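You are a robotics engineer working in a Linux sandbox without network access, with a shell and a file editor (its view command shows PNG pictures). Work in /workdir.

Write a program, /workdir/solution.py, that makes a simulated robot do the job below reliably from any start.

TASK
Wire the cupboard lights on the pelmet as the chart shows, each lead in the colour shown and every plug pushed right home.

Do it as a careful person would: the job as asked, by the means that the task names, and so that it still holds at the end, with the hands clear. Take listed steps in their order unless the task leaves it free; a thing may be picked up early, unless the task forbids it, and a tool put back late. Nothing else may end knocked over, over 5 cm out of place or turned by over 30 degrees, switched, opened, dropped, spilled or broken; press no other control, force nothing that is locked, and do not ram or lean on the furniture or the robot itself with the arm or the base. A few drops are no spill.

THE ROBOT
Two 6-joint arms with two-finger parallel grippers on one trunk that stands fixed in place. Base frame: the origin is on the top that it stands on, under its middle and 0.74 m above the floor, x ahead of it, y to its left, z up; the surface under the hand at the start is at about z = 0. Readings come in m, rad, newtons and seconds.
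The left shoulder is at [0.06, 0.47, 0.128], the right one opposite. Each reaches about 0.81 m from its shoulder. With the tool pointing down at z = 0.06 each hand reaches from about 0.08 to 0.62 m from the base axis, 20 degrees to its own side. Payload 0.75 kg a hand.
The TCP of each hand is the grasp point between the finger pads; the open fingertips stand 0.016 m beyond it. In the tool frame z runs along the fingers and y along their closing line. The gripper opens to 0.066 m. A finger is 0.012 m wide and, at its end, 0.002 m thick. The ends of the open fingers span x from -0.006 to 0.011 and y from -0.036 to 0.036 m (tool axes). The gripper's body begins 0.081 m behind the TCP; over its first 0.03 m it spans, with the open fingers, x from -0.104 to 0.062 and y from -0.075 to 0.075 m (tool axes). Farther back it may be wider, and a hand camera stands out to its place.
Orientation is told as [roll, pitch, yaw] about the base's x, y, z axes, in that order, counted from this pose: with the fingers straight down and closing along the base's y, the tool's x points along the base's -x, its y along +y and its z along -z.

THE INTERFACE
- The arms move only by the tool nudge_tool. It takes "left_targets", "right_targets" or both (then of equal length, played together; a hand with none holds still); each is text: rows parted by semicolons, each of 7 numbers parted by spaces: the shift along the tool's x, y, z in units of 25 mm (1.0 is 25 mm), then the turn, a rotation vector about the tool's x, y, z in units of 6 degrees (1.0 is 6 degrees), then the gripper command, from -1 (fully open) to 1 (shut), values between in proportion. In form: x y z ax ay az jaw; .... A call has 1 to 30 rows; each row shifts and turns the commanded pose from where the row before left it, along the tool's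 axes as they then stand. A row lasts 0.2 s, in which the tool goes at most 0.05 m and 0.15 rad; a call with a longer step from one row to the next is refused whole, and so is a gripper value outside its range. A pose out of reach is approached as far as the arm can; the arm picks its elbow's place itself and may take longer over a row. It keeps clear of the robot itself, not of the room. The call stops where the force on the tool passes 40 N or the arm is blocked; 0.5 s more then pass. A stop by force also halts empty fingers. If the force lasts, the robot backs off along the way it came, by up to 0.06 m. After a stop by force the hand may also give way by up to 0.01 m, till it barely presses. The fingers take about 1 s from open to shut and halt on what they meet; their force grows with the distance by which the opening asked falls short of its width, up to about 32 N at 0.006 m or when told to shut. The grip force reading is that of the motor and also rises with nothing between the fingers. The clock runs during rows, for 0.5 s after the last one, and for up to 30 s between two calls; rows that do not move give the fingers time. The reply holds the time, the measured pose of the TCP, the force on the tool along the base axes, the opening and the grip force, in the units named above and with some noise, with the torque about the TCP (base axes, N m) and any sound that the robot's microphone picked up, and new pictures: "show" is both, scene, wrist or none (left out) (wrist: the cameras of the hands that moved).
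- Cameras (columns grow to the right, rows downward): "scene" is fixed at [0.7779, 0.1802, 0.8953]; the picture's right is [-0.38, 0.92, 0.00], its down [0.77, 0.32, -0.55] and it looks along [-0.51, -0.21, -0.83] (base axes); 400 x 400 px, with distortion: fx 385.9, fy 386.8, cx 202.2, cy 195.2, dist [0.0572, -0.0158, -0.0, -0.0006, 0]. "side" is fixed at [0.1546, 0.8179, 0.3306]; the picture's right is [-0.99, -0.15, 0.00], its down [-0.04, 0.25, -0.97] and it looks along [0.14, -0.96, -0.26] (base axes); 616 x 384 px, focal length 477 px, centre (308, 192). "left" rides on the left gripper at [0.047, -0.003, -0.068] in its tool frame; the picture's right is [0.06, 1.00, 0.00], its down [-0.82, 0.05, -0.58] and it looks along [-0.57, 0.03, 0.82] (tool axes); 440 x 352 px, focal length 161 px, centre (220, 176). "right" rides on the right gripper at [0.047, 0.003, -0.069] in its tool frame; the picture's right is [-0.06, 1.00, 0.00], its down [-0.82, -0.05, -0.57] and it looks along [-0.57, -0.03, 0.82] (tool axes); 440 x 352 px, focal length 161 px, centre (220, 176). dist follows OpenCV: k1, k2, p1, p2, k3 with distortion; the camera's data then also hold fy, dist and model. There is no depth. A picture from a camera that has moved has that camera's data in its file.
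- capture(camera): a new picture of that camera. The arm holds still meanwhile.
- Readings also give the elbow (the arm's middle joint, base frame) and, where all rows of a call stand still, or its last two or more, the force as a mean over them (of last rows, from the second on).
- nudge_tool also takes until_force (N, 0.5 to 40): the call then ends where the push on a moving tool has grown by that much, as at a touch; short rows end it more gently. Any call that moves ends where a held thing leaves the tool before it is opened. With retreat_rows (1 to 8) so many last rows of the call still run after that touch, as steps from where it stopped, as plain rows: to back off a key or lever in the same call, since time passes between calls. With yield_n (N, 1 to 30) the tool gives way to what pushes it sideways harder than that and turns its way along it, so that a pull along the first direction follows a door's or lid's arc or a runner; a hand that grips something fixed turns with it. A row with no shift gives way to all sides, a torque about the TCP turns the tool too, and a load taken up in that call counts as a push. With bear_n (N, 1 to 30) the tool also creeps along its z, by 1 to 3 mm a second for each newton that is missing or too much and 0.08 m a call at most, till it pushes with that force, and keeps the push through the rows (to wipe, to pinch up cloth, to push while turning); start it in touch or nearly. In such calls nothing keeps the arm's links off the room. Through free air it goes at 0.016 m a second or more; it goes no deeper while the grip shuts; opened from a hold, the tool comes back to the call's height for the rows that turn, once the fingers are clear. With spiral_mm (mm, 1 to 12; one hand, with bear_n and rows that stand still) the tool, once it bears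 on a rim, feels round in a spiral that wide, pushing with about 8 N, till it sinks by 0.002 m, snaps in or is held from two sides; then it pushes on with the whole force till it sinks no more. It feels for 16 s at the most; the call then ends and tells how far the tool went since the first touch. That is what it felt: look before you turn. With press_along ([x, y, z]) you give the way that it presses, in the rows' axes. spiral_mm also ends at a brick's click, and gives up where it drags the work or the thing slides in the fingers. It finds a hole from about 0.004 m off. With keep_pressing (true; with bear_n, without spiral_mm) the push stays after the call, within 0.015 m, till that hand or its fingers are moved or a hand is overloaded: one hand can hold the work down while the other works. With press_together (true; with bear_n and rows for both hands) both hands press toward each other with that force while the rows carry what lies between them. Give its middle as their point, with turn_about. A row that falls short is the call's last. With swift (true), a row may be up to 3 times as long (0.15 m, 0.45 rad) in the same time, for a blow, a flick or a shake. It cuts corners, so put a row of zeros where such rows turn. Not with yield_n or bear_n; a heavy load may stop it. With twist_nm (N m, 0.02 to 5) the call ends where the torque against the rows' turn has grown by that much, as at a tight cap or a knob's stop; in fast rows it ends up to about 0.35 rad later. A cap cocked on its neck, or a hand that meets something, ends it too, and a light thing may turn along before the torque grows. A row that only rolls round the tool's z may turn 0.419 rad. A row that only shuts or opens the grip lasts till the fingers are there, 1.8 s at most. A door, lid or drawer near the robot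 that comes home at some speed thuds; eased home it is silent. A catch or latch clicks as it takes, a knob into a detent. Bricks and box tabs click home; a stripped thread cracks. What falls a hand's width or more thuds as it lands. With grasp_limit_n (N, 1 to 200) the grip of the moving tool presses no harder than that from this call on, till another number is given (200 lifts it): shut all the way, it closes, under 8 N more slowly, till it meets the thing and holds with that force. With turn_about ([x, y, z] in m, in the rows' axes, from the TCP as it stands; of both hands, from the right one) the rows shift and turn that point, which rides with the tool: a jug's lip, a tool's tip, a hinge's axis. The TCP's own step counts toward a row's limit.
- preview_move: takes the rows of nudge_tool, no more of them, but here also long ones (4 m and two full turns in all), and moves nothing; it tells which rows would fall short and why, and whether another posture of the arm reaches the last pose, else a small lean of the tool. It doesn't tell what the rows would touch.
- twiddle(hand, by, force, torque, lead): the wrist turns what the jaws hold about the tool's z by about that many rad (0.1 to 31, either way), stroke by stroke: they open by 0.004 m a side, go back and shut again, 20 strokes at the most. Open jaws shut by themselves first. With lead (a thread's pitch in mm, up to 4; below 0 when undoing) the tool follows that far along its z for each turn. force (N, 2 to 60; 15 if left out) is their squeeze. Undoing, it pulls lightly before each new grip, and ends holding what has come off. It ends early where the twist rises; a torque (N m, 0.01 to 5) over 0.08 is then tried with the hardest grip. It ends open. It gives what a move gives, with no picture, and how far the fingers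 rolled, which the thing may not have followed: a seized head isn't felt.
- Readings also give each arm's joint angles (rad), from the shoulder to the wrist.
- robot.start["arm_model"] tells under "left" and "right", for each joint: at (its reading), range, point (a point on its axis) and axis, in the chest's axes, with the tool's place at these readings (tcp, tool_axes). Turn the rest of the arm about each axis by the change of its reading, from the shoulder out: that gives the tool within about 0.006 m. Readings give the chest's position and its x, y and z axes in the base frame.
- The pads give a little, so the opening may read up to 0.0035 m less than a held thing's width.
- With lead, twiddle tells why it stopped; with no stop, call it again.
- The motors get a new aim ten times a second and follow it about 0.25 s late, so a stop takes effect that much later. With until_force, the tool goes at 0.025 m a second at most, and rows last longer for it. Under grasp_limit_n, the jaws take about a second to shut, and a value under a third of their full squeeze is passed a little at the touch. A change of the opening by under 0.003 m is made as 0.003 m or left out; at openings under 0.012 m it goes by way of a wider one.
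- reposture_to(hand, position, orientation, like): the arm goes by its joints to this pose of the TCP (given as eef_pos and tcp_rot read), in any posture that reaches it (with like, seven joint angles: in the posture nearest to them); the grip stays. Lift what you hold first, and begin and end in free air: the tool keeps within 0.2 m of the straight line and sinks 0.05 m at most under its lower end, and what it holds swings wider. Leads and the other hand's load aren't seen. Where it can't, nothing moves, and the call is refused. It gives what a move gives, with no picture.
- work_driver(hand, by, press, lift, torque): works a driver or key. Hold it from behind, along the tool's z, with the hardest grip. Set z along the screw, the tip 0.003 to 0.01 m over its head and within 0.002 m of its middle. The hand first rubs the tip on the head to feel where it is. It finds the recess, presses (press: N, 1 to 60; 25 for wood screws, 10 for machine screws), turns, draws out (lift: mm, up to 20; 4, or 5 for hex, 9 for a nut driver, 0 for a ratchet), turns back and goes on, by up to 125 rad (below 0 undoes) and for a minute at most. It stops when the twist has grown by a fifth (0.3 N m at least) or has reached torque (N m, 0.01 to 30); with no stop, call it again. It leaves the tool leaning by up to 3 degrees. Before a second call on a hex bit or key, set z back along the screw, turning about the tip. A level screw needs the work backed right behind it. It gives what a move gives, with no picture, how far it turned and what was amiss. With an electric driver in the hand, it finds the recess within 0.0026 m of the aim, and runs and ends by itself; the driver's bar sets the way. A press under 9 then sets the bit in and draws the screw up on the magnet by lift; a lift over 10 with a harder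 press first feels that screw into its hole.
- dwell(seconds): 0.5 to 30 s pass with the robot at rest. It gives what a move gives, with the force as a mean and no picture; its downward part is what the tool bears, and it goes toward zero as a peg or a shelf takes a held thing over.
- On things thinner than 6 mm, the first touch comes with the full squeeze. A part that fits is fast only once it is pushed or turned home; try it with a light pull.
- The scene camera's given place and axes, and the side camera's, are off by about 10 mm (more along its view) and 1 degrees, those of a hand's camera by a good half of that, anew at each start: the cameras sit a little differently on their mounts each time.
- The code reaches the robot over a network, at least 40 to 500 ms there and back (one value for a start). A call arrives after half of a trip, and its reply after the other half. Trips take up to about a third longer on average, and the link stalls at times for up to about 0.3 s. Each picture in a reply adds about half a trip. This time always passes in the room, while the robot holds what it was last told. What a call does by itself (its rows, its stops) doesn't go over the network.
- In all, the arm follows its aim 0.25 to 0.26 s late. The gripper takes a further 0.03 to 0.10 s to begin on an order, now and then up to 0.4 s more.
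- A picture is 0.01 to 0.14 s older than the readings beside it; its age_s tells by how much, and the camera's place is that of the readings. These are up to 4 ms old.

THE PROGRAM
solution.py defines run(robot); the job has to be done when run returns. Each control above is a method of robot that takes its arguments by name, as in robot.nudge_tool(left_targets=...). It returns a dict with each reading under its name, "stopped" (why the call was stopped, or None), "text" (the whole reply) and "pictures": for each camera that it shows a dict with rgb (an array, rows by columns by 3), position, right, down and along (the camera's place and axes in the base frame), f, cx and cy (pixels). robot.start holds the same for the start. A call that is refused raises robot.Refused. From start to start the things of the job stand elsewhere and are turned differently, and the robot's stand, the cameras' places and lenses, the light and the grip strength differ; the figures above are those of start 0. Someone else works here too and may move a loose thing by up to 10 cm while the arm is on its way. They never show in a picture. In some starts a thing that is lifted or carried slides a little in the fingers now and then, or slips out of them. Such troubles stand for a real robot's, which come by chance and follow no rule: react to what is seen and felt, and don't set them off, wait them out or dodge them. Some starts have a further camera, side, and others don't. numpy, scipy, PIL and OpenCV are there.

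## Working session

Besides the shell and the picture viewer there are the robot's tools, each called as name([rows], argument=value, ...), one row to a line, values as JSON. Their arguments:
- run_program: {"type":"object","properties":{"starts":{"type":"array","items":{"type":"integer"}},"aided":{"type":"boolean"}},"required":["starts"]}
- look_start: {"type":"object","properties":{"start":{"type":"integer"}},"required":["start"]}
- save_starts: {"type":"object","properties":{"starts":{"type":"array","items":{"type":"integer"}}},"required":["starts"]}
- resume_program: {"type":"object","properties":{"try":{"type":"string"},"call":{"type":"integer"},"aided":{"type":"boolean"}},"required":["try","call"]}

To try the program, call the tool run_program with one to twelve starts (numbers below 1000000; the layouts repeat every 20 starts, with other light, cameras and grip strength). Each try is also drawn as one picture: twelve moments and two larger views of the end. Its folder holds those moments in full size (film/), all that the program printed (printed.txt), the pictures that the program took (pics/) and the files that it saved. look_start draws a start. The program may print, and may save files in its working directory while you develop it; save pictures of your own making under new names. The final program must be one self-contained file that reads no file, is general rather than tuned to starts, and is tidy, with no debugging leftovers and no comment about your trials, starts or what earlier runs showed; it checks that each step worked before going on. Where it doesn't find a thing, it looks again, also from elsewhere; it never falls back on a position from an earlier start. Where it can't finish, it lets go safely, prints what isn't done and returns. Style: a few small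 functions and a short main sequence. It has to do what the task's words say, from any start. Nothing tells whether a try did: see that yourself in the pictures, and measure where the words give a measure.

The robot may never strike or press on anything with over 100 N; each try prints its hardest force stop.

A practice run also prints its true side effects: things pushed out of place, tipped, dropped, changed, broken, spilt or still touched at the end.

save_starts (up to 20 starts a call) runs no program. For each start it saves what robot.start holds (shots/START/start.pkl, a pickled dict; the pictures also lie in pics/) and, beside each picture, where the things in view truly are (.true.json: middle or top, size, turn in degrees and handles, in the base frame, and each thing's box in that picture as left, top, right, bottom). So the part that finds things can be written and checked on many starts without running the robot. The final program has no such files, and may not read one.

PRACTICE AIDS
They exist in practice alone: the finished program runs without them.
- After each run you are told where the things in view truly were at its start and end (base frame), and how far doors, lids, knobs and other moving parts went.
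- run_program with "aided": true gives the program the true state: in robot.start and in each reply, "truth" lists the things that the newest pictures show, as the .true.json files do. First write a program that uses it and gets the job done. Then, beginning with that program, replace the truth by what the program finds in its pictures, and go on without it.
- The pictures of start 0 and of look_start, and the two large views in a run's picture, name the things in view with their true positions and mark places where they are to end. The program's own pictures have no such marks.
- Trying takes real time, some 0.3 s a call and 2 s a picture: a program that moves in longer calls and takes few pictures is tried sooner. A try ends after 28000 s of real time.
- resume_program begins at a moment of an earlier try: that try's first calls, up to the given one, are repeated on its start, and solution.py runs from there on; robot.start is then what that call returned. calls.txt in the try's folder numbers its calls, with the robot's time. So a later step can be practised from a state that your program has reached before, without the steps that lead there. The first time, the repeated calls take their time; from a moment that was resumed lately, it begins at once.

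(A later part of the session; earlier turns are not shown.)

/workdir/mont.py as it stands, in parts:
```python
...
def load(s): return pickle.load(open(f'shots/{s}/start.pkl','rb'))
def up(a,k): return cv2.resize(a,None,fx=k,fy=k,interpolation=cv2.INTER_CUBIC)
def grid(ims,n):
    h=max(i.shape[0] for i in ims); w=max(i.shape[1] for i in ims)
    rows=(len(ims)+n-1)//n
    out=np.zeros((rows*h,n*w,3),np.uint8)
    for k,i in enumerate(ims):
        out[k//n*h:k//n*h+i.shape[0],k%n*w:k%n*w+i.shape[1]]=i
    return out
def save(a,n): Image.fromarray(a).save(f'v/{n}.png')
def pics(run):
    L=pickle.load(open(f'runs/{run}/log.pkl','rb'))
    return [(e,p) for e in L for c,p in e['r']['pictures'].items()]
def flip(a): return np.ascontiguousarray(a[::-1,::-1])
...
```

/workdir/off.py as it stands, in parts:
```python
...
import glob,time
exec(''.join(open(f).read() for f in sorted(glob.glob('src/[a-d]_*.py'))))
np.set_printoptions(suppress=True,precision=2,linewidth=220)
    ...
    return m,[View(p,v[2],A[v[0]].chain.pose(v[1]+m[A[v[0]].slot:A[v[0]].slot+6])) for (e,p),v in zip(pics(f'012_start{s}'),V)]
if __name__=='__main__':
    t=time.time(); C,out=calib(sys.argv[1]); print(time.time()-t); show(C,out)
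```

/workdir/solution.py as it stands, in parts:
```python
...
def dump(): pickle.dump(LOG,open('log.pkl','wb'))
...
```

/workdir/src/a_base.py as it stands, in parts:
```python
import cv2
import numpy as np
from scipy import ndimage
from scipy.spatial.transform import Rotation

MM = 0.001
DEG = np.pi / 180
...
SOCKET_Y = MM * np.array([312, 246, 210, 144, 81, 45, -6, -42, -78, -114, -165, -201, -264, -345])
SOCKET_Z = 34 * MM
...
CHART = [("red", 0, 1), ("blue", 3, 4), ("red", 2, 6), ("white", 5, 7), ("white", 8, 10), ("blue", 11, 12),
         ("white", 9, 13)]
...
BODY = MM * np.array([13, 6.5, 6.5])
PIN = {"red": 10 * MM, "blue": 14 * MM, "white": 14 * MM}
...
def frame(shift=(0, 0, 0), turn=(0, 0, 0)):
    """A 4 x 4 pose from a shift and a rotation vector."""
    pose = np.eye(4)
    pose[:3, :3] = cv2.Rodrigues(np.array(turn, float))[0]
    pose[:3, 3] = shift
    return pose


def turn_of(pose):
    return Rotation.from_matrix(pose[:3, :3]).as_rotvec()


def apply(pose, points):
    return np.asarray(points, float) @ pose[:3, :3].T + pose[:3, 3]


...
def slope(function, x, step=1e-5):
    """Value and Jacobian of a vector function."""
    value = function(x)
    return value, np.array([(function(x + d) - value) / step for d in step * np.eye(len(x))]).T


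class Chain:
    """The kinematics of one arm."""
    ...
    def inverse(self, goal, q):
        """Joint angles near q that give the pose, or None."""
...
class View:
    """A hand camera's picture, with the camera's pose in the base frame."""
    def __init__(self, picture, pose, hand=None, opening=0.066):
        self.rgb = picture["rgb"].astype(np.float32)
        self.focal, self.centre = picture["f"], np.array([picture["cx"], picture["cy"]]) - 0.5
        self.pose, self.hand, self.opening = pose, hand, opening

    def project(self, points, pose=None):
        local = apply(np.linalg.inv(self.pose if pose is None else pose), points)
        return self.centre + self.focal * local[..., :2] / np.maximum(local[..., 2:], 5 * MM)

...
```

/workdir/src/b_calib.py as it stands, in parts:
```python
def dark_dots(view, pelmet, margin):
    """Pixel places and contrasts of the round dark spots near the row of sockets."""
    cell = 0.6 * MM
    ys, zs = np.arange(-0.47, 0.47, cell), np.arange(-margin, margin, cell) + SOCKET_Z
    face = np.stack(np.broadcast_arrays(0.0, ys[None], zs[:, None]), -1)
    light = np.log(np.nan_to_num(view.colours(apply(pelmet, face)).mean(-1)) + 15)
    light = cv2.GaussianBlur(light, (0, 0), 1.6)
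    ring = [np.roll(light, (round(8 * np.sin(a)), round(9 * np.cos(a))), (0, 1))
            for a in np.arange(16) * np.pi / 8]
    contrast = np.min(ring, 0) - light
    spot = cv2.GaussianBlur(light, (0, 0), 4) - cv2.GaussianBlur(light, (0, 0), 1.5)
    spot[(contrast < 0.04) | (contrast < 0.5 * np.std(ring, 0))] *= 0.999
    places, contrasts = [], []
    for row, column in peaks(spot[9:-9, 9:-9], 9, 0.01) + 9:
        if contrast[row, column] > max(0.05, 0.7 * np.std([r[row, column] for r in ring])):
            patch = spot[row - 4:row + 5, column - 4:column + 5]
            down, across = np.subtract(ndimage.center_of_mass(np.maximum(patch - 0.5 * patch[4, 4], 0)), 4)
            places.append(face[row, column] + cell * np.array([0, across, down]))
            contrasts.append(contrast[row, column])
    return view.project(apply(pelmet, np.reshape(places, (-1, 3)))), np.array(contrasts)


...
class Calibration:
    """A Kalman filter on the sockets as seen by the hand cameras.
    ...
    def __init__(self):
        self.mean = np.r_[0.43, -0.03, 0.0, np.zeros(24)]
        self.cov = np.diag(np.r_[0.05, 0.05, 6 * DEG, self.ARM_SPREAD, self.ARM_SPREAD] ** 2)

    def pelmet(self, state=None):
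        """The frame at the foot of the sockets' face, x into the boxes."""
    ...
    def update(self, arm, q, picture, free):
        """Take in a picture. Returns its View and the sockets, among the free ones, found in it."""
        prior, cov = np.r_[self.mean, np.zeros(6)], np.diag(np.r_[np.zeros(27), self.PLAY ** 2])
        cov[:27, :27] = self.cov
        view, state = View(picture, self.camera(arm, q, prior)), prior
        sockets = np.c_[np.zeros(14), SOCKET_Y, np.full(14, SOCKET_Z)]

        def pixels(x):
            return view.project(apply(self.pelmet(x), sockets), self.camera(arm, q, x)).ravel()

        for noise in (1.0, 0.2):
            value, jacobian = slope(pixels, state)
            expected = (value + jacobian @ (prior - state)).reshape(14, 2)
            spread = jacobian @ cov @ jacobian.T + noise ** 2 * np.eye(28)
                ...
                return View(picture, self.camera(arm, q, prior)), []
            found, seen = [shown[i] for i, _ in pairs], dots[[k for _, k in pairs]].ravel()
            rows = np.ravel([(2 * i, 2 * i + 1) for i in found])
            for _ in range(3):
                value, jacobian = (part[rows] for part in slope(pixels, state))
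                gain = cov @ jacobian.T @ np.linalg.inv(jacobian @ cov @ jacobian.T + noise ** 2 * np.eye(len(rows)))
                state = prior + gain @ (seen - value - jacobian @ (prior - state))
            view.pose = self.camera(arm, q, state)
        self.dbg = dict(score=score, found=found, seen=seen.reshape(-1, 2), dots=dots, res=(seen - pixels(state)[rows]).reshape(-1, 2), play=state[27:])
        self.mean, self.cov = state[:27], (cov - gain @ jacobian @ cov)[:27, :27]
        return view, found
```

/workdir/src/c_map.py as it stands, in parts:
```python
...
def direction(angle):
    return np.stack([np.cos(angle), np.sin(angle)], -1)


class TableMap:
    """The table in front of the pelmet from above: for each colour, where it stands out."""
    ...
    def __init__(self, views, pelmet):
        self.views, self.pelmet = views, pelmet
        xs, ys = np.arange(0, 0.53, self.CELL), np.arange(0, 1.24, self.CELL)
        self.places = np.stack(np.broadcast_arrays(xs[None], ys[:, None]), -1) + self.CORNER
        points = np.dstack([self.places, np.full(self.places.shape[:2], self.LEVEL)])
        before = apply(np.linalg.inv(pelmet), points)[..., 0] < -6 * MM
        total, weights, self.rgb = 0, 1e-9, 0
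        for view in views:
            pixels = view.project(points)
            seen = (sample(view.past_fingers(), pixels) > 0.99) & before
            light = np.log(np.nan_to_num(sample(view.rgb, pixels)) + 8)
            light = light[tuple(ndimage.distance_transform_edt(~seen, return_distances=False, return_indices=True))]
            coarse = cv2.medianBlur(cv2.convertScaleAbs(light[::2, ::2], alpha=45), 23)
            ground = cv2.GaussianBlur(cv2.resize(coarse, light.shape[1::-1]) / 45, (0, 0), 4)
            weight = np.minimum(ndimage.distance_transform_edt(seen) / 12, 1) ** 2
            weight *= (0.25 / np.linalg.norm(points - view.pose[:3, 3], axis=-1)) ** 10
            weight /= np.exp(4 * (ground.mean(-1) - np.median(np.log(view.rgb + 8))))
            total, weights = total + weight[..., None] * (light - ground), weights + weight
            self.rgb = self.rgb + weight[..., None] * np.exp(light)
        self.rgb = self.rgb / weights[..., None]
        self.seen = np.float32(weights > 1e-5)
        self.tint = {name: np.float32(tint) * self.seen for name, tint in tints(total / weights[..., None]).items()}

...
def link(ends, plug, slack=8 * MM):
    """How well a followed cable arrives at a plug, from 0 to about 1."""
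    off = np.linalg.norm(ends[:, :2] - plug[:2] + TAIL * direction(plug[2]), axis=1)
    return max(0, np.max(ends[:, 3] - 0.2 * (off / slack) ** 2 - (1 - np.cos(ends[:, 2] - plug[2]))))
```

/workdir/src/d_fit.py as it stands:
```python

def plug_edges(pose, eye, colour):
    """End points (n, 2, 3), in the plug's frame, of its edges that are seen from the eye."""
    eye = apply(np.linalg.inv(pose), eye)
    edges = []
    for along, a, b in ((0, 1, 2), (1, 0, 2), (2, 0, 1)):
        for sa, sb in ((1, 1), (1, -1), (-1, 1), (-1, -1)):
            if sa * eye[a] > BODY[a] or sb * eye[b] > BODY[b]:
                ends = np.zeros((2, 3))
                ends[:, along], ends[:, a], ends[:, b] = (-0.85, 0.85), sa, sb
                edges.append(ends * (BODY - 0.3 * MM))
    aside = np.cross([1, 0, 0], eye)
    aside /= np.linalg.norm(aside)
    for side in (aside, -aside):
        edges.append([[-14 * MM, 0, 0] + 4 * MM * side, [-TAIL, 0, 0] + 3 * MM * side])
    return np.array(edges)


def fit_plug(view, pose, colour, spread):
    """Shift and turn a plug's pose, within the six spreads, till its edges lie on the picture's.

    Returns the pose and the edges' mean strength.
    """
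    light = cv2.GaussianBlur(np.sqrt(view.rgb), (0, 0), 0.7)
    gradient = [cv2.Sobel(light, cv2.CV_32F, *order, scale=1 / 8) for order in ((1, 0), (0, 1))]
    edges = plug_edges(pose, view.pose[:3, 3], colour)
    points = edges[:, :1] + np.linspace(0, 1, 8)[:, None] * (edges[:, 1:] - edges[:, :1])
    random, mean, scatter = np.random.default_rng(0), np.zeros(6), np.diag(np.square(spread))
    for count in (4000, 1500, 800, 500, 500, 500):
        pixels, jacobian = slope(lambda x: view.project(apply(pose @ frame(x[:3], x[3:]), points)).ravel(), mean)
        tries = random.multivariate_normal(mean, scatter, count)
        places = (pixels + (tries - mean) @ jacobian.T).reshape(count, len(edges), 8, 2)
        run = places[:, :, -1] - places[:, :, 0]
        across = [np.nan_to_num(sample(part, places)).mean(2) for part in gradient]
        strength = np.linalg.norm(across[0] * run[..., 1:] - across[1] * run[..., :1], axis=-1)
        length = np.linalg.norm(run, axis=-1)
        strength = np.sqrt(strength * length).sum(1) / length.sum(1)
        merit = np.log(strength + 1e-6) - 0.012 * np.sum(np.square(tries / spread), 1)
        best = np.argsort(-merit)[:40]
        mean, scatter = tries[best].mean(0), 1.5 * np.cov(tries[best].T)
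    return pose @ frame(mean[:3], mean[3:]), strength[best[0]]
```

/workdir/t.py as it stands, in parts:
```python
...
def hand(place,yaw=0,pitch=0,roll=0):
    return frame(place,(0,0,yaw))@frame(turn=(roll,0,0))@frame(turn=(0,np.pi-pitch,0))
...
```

```bash
cd /workdir && python - <<'EOF'
import re
a=open('src/a_base.py').read()
a=a.replace('''import cv2
import numpy as np
from scipy import ndimage
''','''import itertools

import cv2
import numpy as np
from scipy import ndimage, optimize
''')
a=a.replace('''def turn_of(pose):''','''def hand(place, yaw=0.0, pitch=0.0, roll=0.0):
    """A tool pose; the pitch leans the fingers forward from straight down."""
    return frame(place, (0, 0, yaw)) @ frame(turn=(roll, 0, 0)) @ frame(turn=(0, np.pi - pitch, 0))


def raised(pose, height):
    return frame((0, 0, height)) @ pose


def turn_of(pose):''')
open('src/a_base.py','w').write(a)
b=open('src/b_calib.py').read()
b=b.replace("    spot[(contrast < 0.04) | (contrast < 0.5 * np.std(ring, 0))] *= 0.999\n","")
b=b.replace('''self.ARM_SPREAD, self.ARM_SPREAD] ** 2)
''','''self.ARM_SPREAD, self.ARM_SPREAD] ** 2)
        self.play = np.zeros(6)
''')
b=b.replace('''        sockets = np.c_[np.zeros(14)''','''        self.play = np.zeros(6)
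        sockets = np.c_[np.zeros(14)''')
b=b.replace("play=state[27:])\n","play=state[27:])  #D\n")
b=b.replace("self.mean, self.cov = state[:27], (cov","self.mean, self.play, self.cov = state[:27], state[27:], (cov")
open('src/b_calib.py','w').write(b)
c=open('src/c_map.py').read()
c=c.replace("total, weights, self.rgb = 0, 1e-9, 0","total, weights = 0, 1e-9\n        self.rgb = 0  #D")
c=c.replace("np.exp(light)\n","np.exp(light)  #D\n").replace("self.rgb = self.rgb / weights[..., None]\n","self.rgb = self.rgb / weights[..., None]  #D\n")
c=c.replace("            weight /= np.exp(4 *","            weight *= view.worth / np.exp(4 *")
open('src/c_map.py','w').write(c)
a=open('src/a_base.py').read()
a=a.replace("self.pose, self.hand, self.opening = pose, hand, opening","self.pose, self.hand, self.opening, self.worth = pose, hand, opening, 1.0")
open('src/a_base.py','w').write(a)
d=open('src/d_fit.py').read()
d=d.replace("def plug_edges(pose, eye, colour)","def plug_edges(pose, eye)").replace("plug_edges(pose, view.pose[:3, 3], colour)","plug_edges(pose, view.pose[:3, 3])").replace("def fit_plug(view, pose, colour, spread)","def fit_plug(view, pose, spread)")
open('src/d_fit.py','w').write(d)
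EOF
cat > src/e_arm.py <<'EOF'


class Setback(Exception):
    """A step didn't work."""


class Arm:
    """One arm, moved to true poses: its joints' offsets and friction are made up for."""
    STIFFNESS = np.array([50, 300, 330, 100, 140, 10])
    NOTICEABLE = 0.001 * np.array([0.4, 0.4, 0.6, 3, 2, 5])

    def __init__(self, robot, side, calibration):
        self.robot, self.side, self.calibration = robot, side, calibration
        self.chain = Chain(robot.start, side)
        self.outward, self.slot = (1, 3) if side == "left" else (-1, 15)
        self.read(robot.start)
        picture = robot.start["pictures"][side]
        axes = Rotation.from_matrix(np.transpose([picture["right"], picture["down"], picture["along"]]))
        self.mount = np.linalg.inv(self.chain.pose(self.q)) @ frame(picture["position"], axes.as_rotvec())
        self.aim, self.opening = self.q, 0.066
        # The aim must lie this far beyond a joint to move it: sag + friction, or sag - friction.
        self.sag = 0.001 * np.array([0, 2.5, -4.5, 0, 0, 0])
        self.friction = 0.001 * np.array([3, 7, 6, 3, 3, 3.0])

    def read(self, reply):
        turn = Rotation.from_euler("xyz", reply[self.side + "_tcp_rot"]).as_rotvec()
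        pose = frame(reply[self.side + "_eef_pos"], turn) @ hand((0, 0, 0))
        self.q = self.chain.inverse(pose, np.array(reply[self.side + "_joint angles"])[Chain.JOINTS])
        self.width, self.text = reply[self.side + "_width"], reply["text"]
        return reply

    def offsets(self):
        return self.calibration.mean[self.slot:self.slot + 6] + self.calibration.play

    def pose(self):
        return self.chain.pose(self.q + self.offsets())

    def solve(self, pose, near=None):
        """Joint readings at which the tool has this pose, or None."""
        q = self.chain.inverse(pose, self.chain.home if near is None else near + self.offsets())
        if q is not None and np.all(abs(q - self.chain.limits.mean(1)) < np.ptp(self.chain.limits, axis=1) / 2 - 0.05):
            return q - self.offsets()

    def look(self, free):
        """A View from the hand's camera, and those of the free sockets that it shows."""
        picture = self.read(self.robot.capture(camera=self.side))["pictures"][self.side]
        view, found = self.calibration.update(self, self.q, picture, free)
        view.hand, view.opening = self.pose(), self.width
        dev_view(self, view, found)  #D
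        return view, found

    def send(self, aims):
        """Play rows that lead through these joint aims."""
        for first in range(0, len(aims), 30):
            rows = []
            for aim in aims[first:first + 30]:
                step = np.linalg.inv(self.chain.pose(self.aim)) @ self.chain.pose(aim)
                row = *step[:3, 3] / 0.025, *turn_of(step) / (6 * DEG), 1 - self.opening / 0.033
                rows.append(" ".join(f"{value:.5f}" for value in row))
                self.aim = aim
            reply = self.read(self.robot.nudge_tool(**{self.side + "_targets": "; ".join(rows)}))
            dev_move(self, reply)  #D
            if reply["stopped"]:
                self.aim = self.q
                raise Setback(reply["stopped"])

    def follow(self, path):
        """Move along joint angles that begin at the present ones, and learn how far the joints trail."""
        moving = np.ptp(path, axis=0) > self.NOTICEABLE
        ways = np.sign(np.diff(path, axis=0))
        aims = np.where(moving, path[1:] + self.sag + ways * self.friction, self.aim)
        self.send([*aims, aims[-1]])
        missing = np.clip(path[-1] - self.q, -0.005, 0.005) * moving
        self.sag += 0.6 * missing
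        self.friction = np.maximum(self.friction + 0.3 * ways[-1] * missing, 0)

    def move(self, goal, pace=1.0):
        """Move the tool on a straight line, easing in and out."""
        start, path = self.pose(), [self.q]
        shift, turn = goal[:3, 3] - start[:3, 3], turn_of(goal @ np.linalg.inv(start))
        count = 2 + int(max(np.linalg.norm(shift) / 0.025, np.linalg.norm(turn) / 0.075) / pace)
        for part in (1 - np.cos(np.linspace(0, np.pi, count + 1)[1:])) / 2:
            pose = frame(start[:3, 3] + part * shift, part * turn) @ frame(turn=turn_of(start))
            path.append(self.solve(pose, path[-1]))
            if path[-1] is None:
                raise Setback("out of reach")
        self.follow(np.array(path))

    def settle(self, goal, point=(0, 0, 0), tolerance=0.6 * MM):
        """Move to a pose, then bring a point of the tool closer to its place with the three big joints."""
        self.move(goal, 0.4)
        for _ in range(6):
            error = apply(goal, point) - apply(self.pose(), point)
            dev_note("   err", error / MM)  #D
            if np.linalg.norm(error) < tolerance:
                break
            jacobian = slope(lambda q: apply(self.chain.pose(q + self.offsets()), point), self.q)[1]
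            step = np.r_[np.linalg.solve(jacobian[:, :3], error), 0, 0, 0]
            self.follow(self.q + np.outer([0, 0.7, 1], step))

    def travel(self, goal, height=0.11):
        """Go to a pose by way of a height that clears the boxes and the plugs in them."""
        start = self.pose()
        for pose in (raised(start, height - start[2, 3]), raised(goal, height - goal[2, 3])):
            if pose[2, 3] > (start if np.allclose(pose[:2], start[:2]) else goal)[2, 3] + 0.01:
                self.move(pose)
        self.move(goal)

    def grip(self, opening):
        self.opening = opening
        self.send([self.aim] * 2)

    def relax(self):
        """Take the push off the joints."""
        self.send(list(np.linspace(self.aim, self.q + self.sag, 5)[1:]))

    def press(self, q, point, force):
        """From joint angles q, push with a force (base axes) at a point of the tool."""
        jacobian = slope(lambda q: apply(self.chain.pose(q + self.offsets()), point), q)[1]
        bend = np.clip(jacobian.T @ force / self.STIFFNESS, -0.1, 0.1)
        aim = q + self.sag + bend + np.sign(bend) * self.friction
        self.send([*np.linspace(self.aim, aim, 5)[1:], aim, aim])
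EOF
cat > src/f_job.py <<'EOF'


GRIP = hand((-2.5 * MM, 0, 15.5 * MM), pitch=20 * DEG)
AJAR = 0.024


def lying(plug):
    return frame((plug[0], plug[1], BODY[2]), (0, 0, plug[2]))


def park(arm):
    arm.opening = 0.066
    arm.travel(hand((0.25, 0.38 * arm.outward, 0.22)))


def calibrate(arm):
    """Look at the sockets from several sides."""
    for x, y, *angles in ((0.33, 0.16, 0, 45, 0), (0.35, 0.30, -30, 40, 0), (0.35, 0.20, 0, 20, -20),
                          (0.33, 0.16, -40, 20, 0), (0.33, 0.10, 30, 25, 0), (0.36, 0.06, 0, 20, -25)):
        arm.move(hand((x, y * arm.outward, 0.12), *np.multiply(angles, DEG) * [arm.outward, 1, arm.outward]))
        arm.look(range(14))


def survey(arm, free):
    """Views of the arm's half of the table; the arm ends parked."""
    views, arm.opening = [], 0.066
    for x, y, pitch in ((0.30, 0.12, 10), (0.26, 0.12, -20), (0.26, 0.36, -20), (0.30, 0.36, 10)):
        arm.travel(hand((x, y * arm.outward, 0.21), pitch=pitch * DEG))
        views.append(arm.look(free)[0])
    return views


def pair_up(table, colour, anchor, earlier):
    """The loose leads of a colour as pairs of plugs. The anchor, a plug in a socket, comes first in its pair."""
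    plugs = [plug for plug in table.plugs(colour) if plug[3] > 0.4]
    ends = [table.follow(colour, plug) for plug in plugs]
    worth = {}

    def near(a, b):
        return 1 / (1 + (np.linalg.norm(a[:2] - b[:2]) / 0.015) ** 2)

    for (i, a), (j, b) in itertools.combinations(enumerate(plugs), 2):
        along, across = (a[:2] - b[:2]) @ direction(np.array([a[2], a[2] + np.pi / 2])).T
        beside = np.exp(-(along / 0.02) ** 2 - ((abs(across) - 0.06) / 0.025) ** 2 + 10 * (np.cos(a[2] - b[2]) - 1))
        known = max([near(a, c) * near(b, d) + near(a, d) * near(b, c) for c, d in earlier], default=0)
        worth[i, j] = (link(ends[i], b) + link(ends[j], a)) / 2 + 0.5 * beside + known + (a[3] + b[3]) / 2 - 1.1
    if anchor is not None:
        partner = [d for c, d in earlier if near(c, anchor) > 0.9]
        for j, b in enumerate(plugs):
            worth[-1, j] = link(ends[j], anchor, 0.025) + max([near(b, d) for d in partner], default=0) + b[3] - 0.5

    def best(pairs):
        if not pairs:
            return 0, []
        total, chosen = best([pair for pair in pairs if not set(pair) & set(pairs[0])])
        return max((total + worth[pairs[0]], [pairs[0]] + chosen), best(pairs[1:]))

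    chosen = best([pair for pair in worth if worth[pair] > 0])[1]
    dev_note(colour, [p[[0, 1, 3]].round(2) for p in plugs], {k: round(float(v), 2) for k, v in worth.items() if v > 0}, chosen)  #D
    return [((plugs + [anchor])[i], plugs[j]) for i, j in chosen]


def seat(pelmet, socket, roll=0.0):
    """The pose of a plug that is home in a socket."""
    return pelmet @ frame((-BODY[0], SOCKET_Y[socket], SOCKET_Z), (roll, 0, 0))


def reach(arms, pelmet, plug, socket):
    """The arm that best takes the plug to the socket, and how far it rolls the plug there; or None."""
    options = []
    for arm, roll in itertools.product(arms, np.arange(0, 36, 5) * DEG):
        poses = lying(plug) @ GRIP, seat(pelmet, socket, -arm.outward * roll) @ GRIP
        joints = [arm.solve(raised(pose, height)) for pose in poses for height in (0, 0.11 - pose[2, 3])]
        if all(q is not None for q in joints):
            bent = min(joints[0][2] + 0.4, joints[2][2])
            options.append((min(bent, 0.95) + 0.05 * bent - 0.6 * roll, arm.outward, arm, -arm.outward * roll))
    return max(options, default=None, key=lambda option: option[:2])


def pick(arm, colour, plug, free):
    """Take a plug from the table. Returns its pose in the tool frame."""
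    arm.opening = AJAR
    arm.travel(raised(lying(plug) @ GRIP, 0.04), 0.10)
    view = arm.look(free)[0]
    pose, strength = fit_plug(view, lying(plug), np.array([4 * MM, 4 * MM, 0.2 * MM, 0.02, 0.02, 0.12]))
    dev_fit("table", view, pose, lying(plug), strength)  #D
    pose = lying([*pose[:2, 3], np.arctan2(pose[1, 0], pose[0, 0])])
    arm.settle(raised(pose @ GRIP, 0.014), tolerance=1.5 * MM)
    arm.settle(pose @ GRIP, (0, 0, 0.012), 0.8 * MM)
    arm.grip(0)
    dev_note("width", arm.width)  #D
    if not 0.0105 < arm.width < 0.0135:
        raise Setback("the plug isn't in the fingers")
    place = apply(np.linalg.inv(arm.pose()), pose[:3, 3]) * [1, 0, 1]
    return frame(place, turn_of(np.linalg.inv(GRIP)))


def insert(arm, colour, held, socket, roll, free):
    """Put the held plug into a socket and push it home."""
    pin = PIN[colour]

    def goal(gap):
        return seat(arm.calibration.pelmet(), socket, roll) @ frame((-pin - gap, 0, 0)) @ np.linalg.inv(held)

    def tip():
        return apply(held, (BODY[0] + pin, 0, 0))

    def offset():
        return apply(np.linalg.inv(seat(arm.calibration.pelmet(), socket)) @ arm.pose(), tip()) - [BODY[0], 0, 0]

    arm.travel(goal(0.02), 0.10)
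    for gap in (0.016, 0.006):
        arm.settle(goal(gap), tip(), 1.5 * MM)
        view, found = arm.look(free)
        pose, strength = fit_plug(view, arm.pose() @ held, np.array([2 * MM, 1 * MM, 0.7 * MM, 0.02, 0.07, 0.03]))
        dev_fit("hand", view, pose, arm.pose() @ held, strength)  #D
        held = np.linalg.inv(arm.pose()) @ pose
    for lift in (0, 1.5, -1.5, 3, -3):
        arm.settle(raised(goal(0.003), lift * MM), tip(), 0.5 * MM)
        arm.move(raised(goal(-0.007), lift * MM), 0.1)
        dev_note("entry", lift, offset() / MM)  #D
        dev_look(arm)  #D
        if offset()[0] > 0.003:
            break
    else:
        raise Setback("the pin doesn't find the socket")
    for force in (10, 16, 22, 28, 34):
        arm.press(arm.solve(arm.pose() @ np.eye(4), arm.q), tip(), force * arm.calibration.pelmet()[:3, 0])
        dev_note("press", force, offset() / MM, "snap" in arm.text)  #D
        if "snap" in arm.text:
            break
    snapped = "snap" in arm.text
    arm.relax()
    dev_note("relaxed", offset() / MM)  #D
    arm.grip(AJAR)
    arm.move(arm.pose() @ frame((0, 0, -0.04)), 0.6)
    return snapped


def run(robot):
    calibration = Calibration()
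    arms = [Arm(robot, side, calibration) for side in ("left", "right")]
    free, views, leads = set(range(14)), {}, {colour: [] for colour in PIN}
    park(arms[1])
    for arm in arms:
        calibrate(arm)
        views[arm] = survey(arm, free)
    for _ in range(DEV_STEPS):
        pelmet = calibration.pelmet()
        table = TableMap(views[arms[0]] + views[arms[1]], pelmet)
        dev_map(table)  #D
        begun = [(colour, a, b) if b in free else (colour, b, a) for colour, a, b in CHART if (a in free) != (b in free)]
        if begun:
            colour, done, socket = begun[0]
            anchor = np.r_[seat(pelmet, done)[:2, 3], calibration.mean[2], 1]
            leads[colour] = pair_up(table, colour, anchor, leads[colour])
            plug = [b for a, b in leads[colour] if a is anchor][0]
        else:
            options = []
            for colour in PIN:
                entries = [(a, b) for c, a, b in CHART if c == colour and a in free]
                if entries:
                    leads[colour] = [sorted(pair, key=lambda p: -p[1]) for pair in pair_up(table, colour, None, leads[colour])]
                    cost = [[(pair[0][1] + pair[1][1] - seat(pelmet, a)[1, 3] - seat(pelmet, b)[1, 3]) ** 2 for a, b in entries] for pair in leads[colour]]
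                    for i, k in zip(*optimize.linear_sum_assignment(np.reshape(cost, (-1, len(entries))))):
                        options.append((max(p[0] for p in leads[colour][i]), colour, i, entries[k]))
            if not options:
                break
            _, colour, i, sockets = max(options)
            first = int(leads[colour][i][1][0] > leads[colour][i][0][0])
            plug, socket = leads[colour][i][first], sockets[first]
            leads[colour].append((np.r_[seat(pelmet, socket)[:2, 3], calibration.mean[2], 1], leads[colour][i][1 - first]))
        _, _, arm, roll = reach(arms, pelmet, plug, socket)
        dev_note("\nSTEP", colour, plug, socket, arm.side, roll / DEG)  #D
        try:
            held = pick(arm, colour, plug, free)
            if insert(arm, colour, held, socket, roll, free):
                free.remove(socket)
        except Setback as setback:
            dev_note("SETBACK", setback)  #D
            arm.relax()
            arm.grip(AJAR)
        for old in views.values():
            for view in old:
                view.worth = 0.01
        views[arm] = survey(arm, free)
    print("free", free)
EOF
cat > src/z_dev.py <<'EOF'


import pickle, time, traceback
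np.set_printoptions(suppress=True, precision=3, linewidth=250, legacy="1.25")
DEV_STEPS = 3
DEV = dict(notes=open("notes.txt", "w"), log=[], calls=0, t=0.0, truth=None)


def dev_note(*a):
    print(DEV["calls"], *a, file=DEV["notes"], flush=True)


def dev_view(arm, view, found):
    DEV["log"].append(dict(kind="view", call=DEV["calls"], side=arm.side, q=arm.q, pose=view.pose, hand=view.hand, opening=view.opening, found=found, rgb=view.rgb.astype(np.uint8), f=view.focal, centre=view.centre, mean=arm.calibration.mean, play=arm.calibration.play, truth=DEV["truth"]))


def dev_move(arm, reply):
    DEV["log"].append(dict(kind="move", call=DEV["calls"], side=arm.side, q=arm.q, aim=arm.aim, sag=arm.sag.copy(), friction=arm.friction.copy(), force=reply[arm.side + "_force"], width=arm.width, t=reply["time_s"], pose=arm.pose()))
    extra = [l for l in reply["text"].split("\n") if not l.startswith(("left", "right", "chest", "time", "stops so far"))]
    if extra or reply["stopped"]:
        dev_note("   >>", reply["stopped"], extra)


def dev_truth(pose):
    T = [t for t in DEV["truth"] or [] if "plug" in t["name"]]
    if T:
        t = min(T, key=lambda t: np.linalg.norm(t["centre"] - pose[:3, 3]))
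        return t["name"], t["centre"], t["yaw"], t["tilt"]


def dev_fit(tag, view, pose, prior, strength):
    d = np.linalg.inv(prior) @ pose
    DEV["log"].append(dict(kind="fit", call=DEV["calls"], tag=tag, pose=pose, prior=prior, strength=strength))
    dev_note("fit", tag, "%.2f" % strength, (d[:3, 3] / MM).round(1), (turn_of(d) / DEG).round(1), "at", pose[:3, 3], dev_truth(pose) or "")


def dev_look(arm):
    if DEV["truth"] is not None:
        arm.robot.capture(camera=arm.side)
        dev_note("truth", dev_truth(arm.pose()))


def dev_map(table):
    im = table.rgb.clip(0, 255).astype(np.uint8).transpose(1, 0, 2)[::-1, ::-1, ::-1]
    cv2.imwrite("map%03d.jpg" % DEV["calls"], im)


class DevRobot:
    def __init__(self, robot):
        self.robot, self.start, self.Refused = robot, robot.start, robot.Refused

    def __getattr__(self, name):
        def call(**k):
            reply = getattr(self.robot, name)(**k)
            DEV["calls"] += 1
            DEV["t"] = reply.get("time_s", DEV["t"])
            if reply.get("pictures"):
                DEV["truth"] = reply.get("truth")
            return reply
        return call


job = run


def run(robot):
    began = time.time()
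    try:
        job(DevRobot(robot))
    except Exception:
        print(traceback.format_exc()[-700:])
    print("calls", DEV["calls"], "robot s", round(DEV["t"]), "real s", round(time.time() - began))
    pickle.dump(DEV["log"], open("log.pkl", "wb"))
EOF
cat > build.py <<'EOF'
import sys,glob,re
final='final' in sys.argv
t=''.join(open(f).read() for f in sorted(glob.glob('src/[a-y]_*.py' if final else 'src/[a-z]_*.py')))
if final: t=''.join(l for l in t.splitlines(True) if not l.rstrip().endswith('#D'))
for a in sys.argv[1:]:
    if '=' in a: t+='\n'+a+'\n'
open('solution.py','w').write(t); compile(t,'solution.py','exec'); print(len(t.splitlines()),'lines')
EOF
python build.py DEV_STEPS=4
```

```text
765 lines
```

run_program(starts=[0], aided=true)

```text
start 0: the program ran to its end; ended at 8 s after 3 calls; force stops 0; side effects: none; picture: runs/013_start0/film.png
truly, at the start (base frame, m): red lead middle [0.195, 0.293, 0.003]; red plug middle [0.311, 0.334, 0.007], turned -80.0 degrees; red plug middle [0.309, 0.275, 0.007], turned -82.0 degrees; blue lead middle [0.262, 0.228, 0.003]; blue plug middle [0.384, 0.231, 0.007], turned -101.0 degrees; blue plug middle [0.371, 0.177, 0.007], turned -101.0 degrees; red lead middle [0.264, 0.062, 0.003]; red plug middle [0.365, 0.125, 0.007], turned -71.0 degrees; red plug middle [0.383, 0.072, 0.007], turned -71.0 degrees; white lead middle [0.234, -0.048, 0.003]; white plug middle [0.349, -0.009, 0.007], turned -85.0 degrees; white plug middle [0.354, -0.065, 0.007], turned -85.0 degrees; white lead middle [0.277, -0.177, 0.004]; white plug middle [0.394, -0.156, 0.007], turned -92.0 degrees; white plug middle [0.394, -0.211, 0.007], turned -98.0 degrees; blue lead middle [0.243, -0.233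, 0.003]
truly, at the end (base frame, m): red lead middle [0.195, 0.293, 0.003]; red plug middle [0.311, 0.334, 0.007], turned -80.0 degrees; red plug middle [0.309, 0.275, 0.007], turned -82.0 degrees; blue lead middle [0.262, 0.228, 0.003]; blue plug middle [0.384, 0.231, 0.007], turned -101.0 degrees; blue plug middle [0.371, 0.177, 0.007], turned -101.0 degrees; red lead middle [0.264, 0.062, 0.003]; red plug middle [0.365, 0.125, 0.007], turned -71.0 degrees; red plug middle [0.383, 0.072, 0.007], turned -71.0 degrees; white lead middle [0.234, -0.048, 0.003]; white plug middle [0.349, -0.009, 0.007], turned -85.0 degrees; white plug middle [0.354, -0.065, 0.007], turned -85.0 degrees; white lead middle [0.277, -0.177, 0.004]; white plug middle [0.394, -0.156, 0.007], turned -92.0 degrees; white plug middle [0.394, -0.211, 0.007], turned -98.0 degrees; blue lead middle [0.243, -0.233, 0.003]
Traceback (most recent call last):
  File "solution.py", line 759, in run
    job(DevRobot(robot))
    ~~~^^^^^^^^^^^^^^^^^
  File "solution.py", line 649, in run
    calibrate(arm)
    ~~~~~~~~~^^^^^
  File "solution.py", line 524, in calibrate
    arm.look(range(14))
    ~~~~~~~~^^^^^^^^^^^
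  File "solution.py", line 427, in look
    picture = self.read(self.robot.capture(camera=self.side))["pictures"][self.side]
              ~~~~~~~~~^^^^^^^^^^^^^^^^^^^^^^^^^^^^^^^^^^^^^^
  File "solution.py", line 407, in read
    turn = Rotation.from_euler("xyz", reply[self.side + "_tcp_rot"]).as_rotvec()
                                      ~~~~~^^^^^^^^^^^^^^^^^^^^^^^^
KeyError: 'left_tcp_rot'

calls 3 robot s 7 real s 7
```

```bash
cd /workdir && cat runs/013_start0/calls.txt | cut -c1-200 | tail -3; cat > solution.py <<'EOF'
def run(robot):
    r=robot.capture(camera="left"); print({k:(v if k!='pictures' else {c:list(p) for c,p in v.items()}) for k,v in r.items()})
    r=robot.nudge_tool(left_targets="0 0 0 0 0 0 -1",show="wrist"); print(list(r), {c:p.get('age_s') for c,p in r['pictures'].items()})
EOF
```

```text
1 3.2 s nudge_tool
2 6.8 s nudge_tool
3 7.2 s capture
```

run_program(starts=[0])

```text
start 0: the program ran to its end; ended at 2 s after 2 calls; force stops 0; side effects: none; picture: runs/014_start0/film.png
truly, at the start (base frame, m): red lead middle [0.195, 0.293, 0.003]; red plug middle [0.311, 0.334, 0.007], turned -80.0 degrees; red plug middle [0.309, 0.275, 0.007], turned -82.0 degrees; blue lead middle [0.262, 0.228, 0.003]; blue plug middle [0.384, 0.231, 0.007], turned -101.0 degrees; blue plug middle [0.371, 0.177, 0.007], turned -101.0 degrees; red lead middle [0.264, 0.062, 0.003]; red plug middle [0.365, 0.125, 0.007], turned -71.0 degrees; red plug middle [0.383, 0.072, 0.007], turned -71.0 degrees; white lead middle [0.234, -0.048, 0.003]; white plug middle [0.349, -0.009, 0.007], turned -85.0 degrees; white plug middle [0.354, -0.065, 0.007], turned -85.0 degrees; white lead middle [0.277, -0.177, 0.004]; white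 plug middle [0.394, -0.156, 0.007], turned -92.0 degrees; white plug middle [0.394, -0.211, 0.007], turned -98.0 degrees; blue lead middle [0.243, -0.233, 0.003]
truly, at the end (base frame, m): red lead middle [0.195, 0.293, 0.003]; red plug middle [0.311, 0.334, 0.007], turned -80.0 degrees; red plug middle [0.309, 0.275, 0.007], turned -82.0 degrees; blue lead middle [0.262, 0.228, 0.003]; blue plug middle [0.384, 0.231, 0.007], turned -101.0 degrees; blue plug middle [0.371, 0.177, 0.007], turned -101.0 degrees; red lead middle [0.264, 0.062, 0.003]; red plug middle [0.365, 0.125, 0.007], turned -71.0 degrees; red plug middle [0.383, 0.072, 0.007], turned -71.0 degrees; white lead middle [0.234, -0.048, 0.003]; white plug middle [0.349, -0.009, 0.007], turned -85.0 degrees; white plug middle [0.354, -0.065, 0.007], turned -85.0 degrees; white lead middle [0.277, -0.177, 0.004]; white plug middle [0.394, -0.156, 0.007], turned -92.0 degrees; white plug middle [0.394, -0.211, 0.007], turned -98.0 degrees; blue lead middle [0.243, -0.233, 0.003]
{'stopped': None, 'text': 'taken', 'taken': '', 'pictures': {'left': ['position', 'right', 'down', 'along', 'f', 'cx', 'cy', 'age_s', 'rgb']}}
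['stopped', 'text', 'time_s', 'left_eef_pos', 'left_tcp_rot', 'left_force', 'left_mean force', 'left_wrist_torque', 'left_width', 'left_finger_force', 'left_joint angles', 'left_elbow', 'right_eef_pos', 'right_tcp_rot', 'right_force', 'right_mean force', 'right_wrist_torque', 'right_width', 'right_finger_force', 'right_joint angles', 'right_elbow', "left joints allow a turn about the tool's z of", 'chest position', 'chest axes', 'pictures'] {'left': 0.035}
```

```bash
cd /workdir && python - <<'EOF'
e=open('src/e_arm.py').read()
e=e.replace('''self.read(self.robot.capture(camera=self.side))["pictures"][self.side]''','''self.send([self.aim], show="wrist")["pictures"][self.side]''')
e=e.replace("def send(self, aims):","def send(self, aims, **options):").replace('''"; ".join(rows)}))''','''"; ".join(rows)}, **options))''')
e=e.replace('''                raise Setback(reply["stopped"])
''','''                raise Setback(reply["stopped"])
        return reply
''')
open('src/e_arm.py','w').write(e)
z=open('src/z_dev.py').read()
z=z.replace('arm.robot.capture(camera=arm.side)','arm.send([arm.aim], show="wrist")')
open('src/z_dev.py','w').write(z)
EOF
python build.py DEV_STEPS=4
```

```text
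766 lines
```

run_program(starts=[0], aided=true)

```text
start 0: the program ran to its end; ended at 351 s after 158 calls; force stops 1, the hardest at 40 N; side effects: none; picture: runs/015_start0/film.png
truly, at the start (base frame, m): red lead middle [0.195, 0.293, 0.003]; red plug middle [0.311, 0.334, 0.007], turned -80.0 degrees; red plug middle [0.309, 0.275, 0.007], turned -82.0 degrees; blue lead middle [0.262, 0.228, 0.003]; blue plug middle [0.384, 0.231, 0.007], turned -101.0 degrees; blue plug middle [0.371, 0.177, 0.007], turned -101.0 degrees; red lead middle [0.264, 0.062, 0.003]; red plug middle [0.365, 0.125, 0.007], turned -71.0 degrees; red plug middle [0.383, 0.072, 0.007], turned -71.0 degrees; white lead middle [0.234, -0.048, 0.003]; white plug middle [0.349, -0.009, 0.007], turned -85.0 degrees; white plug middle [0.354, -0.065, 0.007], turned -85.0 degrees; white lead middle [0.277, -0.177, 0.004]; white plug middle [0.394, -0.156, 0.007], turned -92.0 degrees; white plug middle [0.394, -0.211, 0.007], turned -98.0 degrees; blue lead middle [0.243, -0.233, 0.003]
truly, at the end (base frame, m): red lead middle [0.195, 0.293, 0.003]; red plug middle [0.311, 0.334, 0.007], turned -80.0 degrees; red plug middle [0.309, 0.275, 0.007], turned -82.0 degrees; blue lead middle [0.262, 0.228, 0.003]; blue plug middle [0.384, 0.231, 0.007], turned -101.0 degrees; blue plug middle [0.371, 0.177, 0.007], turned -101.0 degrees; red lead middle [0.264, 0.062, 0.003]; red plug middle [0.365, 0.125, 0.007], turned -71.0 degrees; red plug middle [0.383, 0.072, 0.007], turned -71.0 degrees; white lead middle [0.234, -0.048, 0.003]; white plug middle [0.349, -0.009, 0.007], turned -85.0 degrees; white plug middle [0.354, -0.065, 0.007], turned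 -85.0 degrees; white lead middle [0.277, -0.177, 0.004]; white plug middle [0.394, -0.156, 0.007], turned -92.0 degrees; white plug middle [0.394, -0.211, 0.007], turned -98.0 degrees; blue lead middle [0.243, -0.233, 0.003]
free {0, 1, 2, 3, 4, 5, 6, 7, 8, 10, 11, 12, 13}
calls 158 robot s 350 real s 491
```

```bash
cd /workdir && cut -c1-260 runs/015_start0/notes.txt | head -150
```

```text
41 red [array([0.31, 0.33, 0.89]), array([0.3 , 0.27, 0.86]), array([0.33, 0.51, 0.82]), array([0.36, 0.12, 0.78]), array([0.38, 0.07, 0.71]), array([0.42, 0.58, 0.54]), array([0.4 , 0.59, 0.48]), array([0.34, 0.52, 0.42])] {(0, 1): 0.9, (3, 4): 1.06} [(0, 1),
41 blue [array([0.38, 0.23, 0.86]), array([0.36, 0.18, 0.85]), array([ 0.35, -0.26,  0.81]), array([ 0.33, -0.31,  0.72]), array([0.41, 0.61, 0.53]), array([0.21, 0.27, 0.45]), array([0.43, 0.53, 0.44])] {(0, 1): 1.09, (2, 3): 1.0} [(0, 1), (2, 3)]
41 white [array([ 0.35, -0.07,  1.  ]), array([ 0.41, -0.36,  0.98]), array([ 0.39, -0.16,  0.88]), array([ 0.4 , -0.42,  0.86]), array([ 0.34, -0.01,  0.83]), array([ 0.39, -0.21,  0.8 ]), array([0.32, 0.61, 0.58]), array([0.41, 0.52, 0.53]), array([ 0.06, -0
41 
STEP white [ 0.414 -0.362 -0.314  0.984] 9 right 0.0
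44 fit table 1.34 [-5.3  0.6  0. ] [-0.1 -0.2 -0.3] at [ 0.409 -0.36   0.007] ('white plug', [0.394, -0.211, 0.007], -98.0, 90)
45    err [-0.484 -1.552 -1.145]
46    err [-0.178 -0.077  0.935]
47    err [-0.701 -0.675 -1.205]
48    err [-0.052 -0.247  0.086]
49 width 0.0117
53    err [1.299 1.103 1.566]
54    err [ 0.425 -0.255  0.594]
55 fit hand 1.04 [ 0.8 -0.4  0. ] [-0.1  1.4 -0.4] at [ 0.415 -0.161  0.034] ('white plug', [0.394, -0.156, 0.007], -92.0, 90)
56    err [0.079 2.289 1.121]
57    err [-1.154  0.95   0.121]
58 fit hand 1.10 [-0.   0.1  0.1] [-0.1  0.7 -0.4] at [ 0.426 -0.163  0.034] ('white plug', [0.394, -0.156, 0.007], -92.0, 90)
59    err [0.268 0.255 0.241]
60 entry 0 [ 4.091 -0.608 -0.997]
61 truth ('white plug', [0.394, -0.156, 0.007], -92.0, 90)
62 press 10 [ 6.906 -0.968 -0.395] False
63 press 16 [10.129 -1.419  0.595] False
64 press 22 [12.257 -1.557  0.689] False
65    >> None ['heard: snap']
65 press 28 [14.931 -1.097  1.324] True
66 relaxed [14.952 -0.335  0.616]
77 white [array([ 0.34, -0.01,  1.08]), array([ 0.35, -0.06,  1.03]), array([ 0.39, -0.16,  0.91]), array([ 0.39, -0.21,  0.89]), array([ 0.4 , -0.41,  0.85]), array([0.32, 0.61, 0.58]), array([0.41, 0.52, 0.53]), array([ 0.32, -0.2 ,  0.49]), array([ 0.06, -0
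77 
STEP white [ 0.398 -0.411 -0.733  0.853] 13 right 0.0
80 fit table 1.08 [-2.5 -0.8  0. ] [ 0.1 -0.4 -4.5] at [ 0.395 -0.41   0.007] ('white plug', [0.394, -0.211, 0.007], -98.0, 90)
81    err [ 0.581 -2.122  0.21 ]
82    err [0.907 1.232 1.798]
83    err [0.807 0.389 1.309]
84    err [0.316 0.255 0.334]
85    err [ 0.858 -0.075 -0.6  ]
86    err [-0.16  -0.495  0.506]
87 width 0.0117
91    err [0.762 1.261 1.934]
92    err [ 0.557 -0.494  1.039]
93 fit hand 1.10 [ 2.1 -0.5 -0.2] [-0.1 -0.1 -0.2] at [ 0.416 -0.393  0.032] ('white plug', [0.394, -0.211, 0.007], -98.0, 90)
94    err [ 1.106 -0.106  0.361]
95 fit hand 1.14 [ 0.  -0.  -0.3] [-0.1  0.3 -0.1] at [ 0.423 -0.392  0.034] ('white plug', [0.394, -0.211, 0.007], -98.0, 90)
96    err [0.462 0.167 0.075]
97 entry 0 [ 4.963 -0.557 -1.441]
98 truth ('white plug', [0.394, -0.211, 0.007], -98.0, 90)
99 press 10 [ 6.389 -0.977 -0.398] False
100 press 16 [ 7.797 -1.24   0.934] False
101 press 22 [ 8.63  -1.251  1.879] False
102 press 28 [ 8.8   -1.482  2.152] False
103 press 34 [ 9.154 -1.547  2.206] False
104 relaxed [ 9.115 -0.668  1.856]
115 white [array([ 0.34, -0.01,  1.08]), array([ 0.35, -0.06,  1.03]), array([ 0.39, -0.16,  0.94]), array([ 0.39, -0.21,  0.9 ]), array([0.32, 0.61, 0.58]), array([0.41, 0.52, 0.53]), array([ 0.44, -0.4 ,  0.42]), array([ 0.36, -0.19,  0.42]), array([ 0.32, -
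115 
STEP white [ 0.443 -0.396 -0.209  0.424] 13 right 0.0
118 fit table 0.88 [10.6  0.1  0. ] [-0.1  0.1  5.7] at [ 0.453 -0.398  0.007] ('white plug', [0.394, -0.211, 0.007], -98.0, 90)
119    err [ 3.322 -6.984  1.941]
120    err [ 3.205 -6.773  1.958]
121    err [ 3.206 -6.587  1.958]
122    err [ 3.215 -6.53   1.85 ]
123    err [ 3.039 -6.19   1.538]
124    err [ 3.05  -6.087  1.432]
126    err [ 2.668 -5.157 -3.993]
127    >> stopped in row 3 (right hand): the force on the tool passed its limit at 40 N (the readings are from after the stop); the commanded pose is now the measured one ['stopped in row 3 (right hand): the force on the tool passed its limit at 40 N (the read
127 SETBACK stopped in row 3 (right hand): the force on the tool passed its limit at 40 N (the readings are from after the stop); the commanded pose is now the measured one
138 white [array([ 0.34, -0.01,  1.07]), array([ 0.35, -0.06,  1.02]), array([ 0.39, -0.16,  0.92]), array([ 0.39, -0.21,  0.83]), array([0.32, 0.61, 0.58]), array([0.41, 0.52, 0.53]), array([ 0.44, -0.4 ,  0.44]), array([ 0.32, -0.21,  0.43]), array([0.36, 0.
138 
STEP white [ 0.443 -0.395  0.     0.442] 13 right 0.0
141 fit table 0.84 [3.7 1.6 0. ] [ 0.2 -0.1 -6.2] at [ 0.446 -0.393  0.007] ('white plug', [0.394, -0.211, 0.007], -98.0, 90)
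142    err [-1.247  1.548  1.868]
143    err [0.952 0.493 2.833]
144    err [-0.389 -0.887 -0.202]
145    err [-0.903  4.071 -0.978]
146    err [ 0.053 -0.073 -0.287]
147 width 0.0076
147 SETBACK the plug isn't in the fingers
```

```bash
cd /workdir && cat > vw.py <<'EOF'
from mont import *
import glob
exec(''.join(open(f).read() for f in sorted(glob.glob('src/[a-d]_*.py'))))
np.set_printoptions(suppress=True,precision=2,linewidth=220)
def log(run): return pickle.load(open(f'runs/{run}/log.pkl','rb'))
def mkview(e):
    v=View(dict(rgb=e['rgb'],f=e['f'],cx=e['centre'][0]+.5,cy=e['centre'][1]+.5),e['pose'],e['hand'],e['opening']); return v
def draw(im,v,pose,k,col,o):
    for ed in plug_edges(pose,v.pose[:3,3]):
        u=(v.project(apply(pose,ed))+.5-o)*k-.5
        cv2.line(im,*[tuple((x*16).astype(int)) for x in u],col,1,cv2.LINE_AA,4)
def crop(L,call,k=4,w=50,h=55,lines=True):
    e=[e for e in L if e['kind']=='view' and e['call']==call][0]; v=mkview(e)
    F=[f for f in L if f['kind']=='fit' and f['call']==call]
    c=v.project(F[0]['pose'][:3,3]) if F else v.project(apply(e['hand'],(0,0,0.015)))
    o=np.clip(c.astype(int)-[w,h],0,[440-2*w,352-2*h]); im=up(e['rgb'][o[1]:o[1]+2*h,o[0]:o[0]+2*w],k)
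    if lines:
        for f in F: draw(im,v,f['pose'],k,(0,255,0),o)
        m=e['mean']; P=frame((m[0],m[1],0),(0,0,m[2]))
        for u in v.project(apply(P,np.c_[np.zeros(14),SOCKET_Y,np.full(14,SOCKET_Z)])):
            u=(u+.5-o)*k-.5
            if abs(u).max()<2000: cv2.drawMarker(im,tuple(u.round().astype(int)),(255,255,0),cv2.MARKER_CROSS,7)
    im=flip(im); cv2.putText(im,str(call),(3,14),0,0.5,(255,255,0),1); return im
if __name__=='__main__':
    L=log(sys.argv[1]); C=list(map(int,sys.argv[2:]))
    save(grid([crop(L,c,3) for c in C],4),'a')
EOF
python vw.py 015_start0 44 55 58 80 93 95 118 141; python - <<'EOF'
import sys; sys.path.insert(0,'/workdir')
from vw import *
L=log('015_start0')
for e in L:
    if e['kind']=='move' and (59<=e['call']<=67 or 96<=e['call']<=105): print(e['call'],e['force'],((e['aim']-e['q'])*1e3).round(0),e['width'],(turn_of(np.linalg.inv(hand((0,0,0),pitch=20*DEG))@e['pose'])/DEG).round(1))
EOF
```

```text
59 [1.4, 1.8, 2.0] [ 1.  5.  7. -8. -6.  2.] 0.0117 [-0.2 -2.1 -0.4]
60 [-7.3, -6.5, 0.7] [-1.  8. -9. -5. -1.  2.] 0.0117 [-0.3 -1.6 -0.1]
61 [-6.2, -6.6, -0.2] [-1.  8. -9. -4. -1.  1.] 0.0117 [-0.3 -1.6 -0. ]
62 [-7.8, 3.4, -7.7] [-55.  -9. -14. -28.  -8.  19.] 0.0117 [-0.6 -1.7 -0.4]
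63 [-18.2, -0.1, -6.0] [-88.  -9. -18. -46. -10.  19.] 0.012 [-1.4 -1.5 -0. ]
64 [-19.6, 1.0, -6.8] [-95. -12. -24. -42. -16.   4.] 0.012 [-1.8 -1.6  0.4]
65 [-22.3, -2.2, -8.0] [-97. -14. -29. -42. -19.   1.] 0.0117 [-2.2 -2.   0.5]
66 [2.0, 2.0, -1.0] [-0. -2. -0. -5. -2. -1.] 0.0117 [-2.3 -2.   0.9]
67 [2.3, 2.0, 0.6] [ 0. -2.  1. -5.  1. -0.] 0.0237 [-2.4 -2.1  0.9]
96 [-4.8, -2.0, 0.3] [  3.   5. -12. -22.   5.  12.] 0.0117 [-0.2 -0.4 -0.1]
97 [-6.4, -2.5, -2.0] [  4.   6. -17. -21.   7.  14.] 0.0117 [-0.2  0.   0.2]
98 [-5.6, -1.6, -1.7] [  4.   6. -17. -21.   7.  14.] 0.0117 [-0.2  0.   0.2]
99 [-7.6, 0.5, -10.0] [ -7. -21. -20. -39. -15.  25.] 0.0117 [-0.4  0.2  0.4]
100 [-13.3, 0.8, -11.1] [-19. -21. -29. -31. -21.  21.] 0.0117 [-0.4  0.1  0.1]
101 [-20.5, -0.2, -11.4] [-28. -21. -39. -40. -25.  23.] 0.0117 [-0.6  0.   0.1]
102 [-29.4, 0.9, -10.3] [-38. -24. -46. -39. -36.  17.] 0.0117 [-0.7  0.1  0.2]
103 [-33.7, 1.3, -14.4] [-45. -27. -52. -50. -44.  29.] 0.0117 [-1.   0.3  0.2]
104 [3.0, 0.0, -8.2] [  4.  -7.  -6. -21.   4.  12.] 0.0117 [-1.   0.4  0.2]
105 [0.2, 1.0, -2.3] [  4.  -6.  -7. -36.   6.  32.] 0.0237 [-1.4  0.4 -0.2]
```

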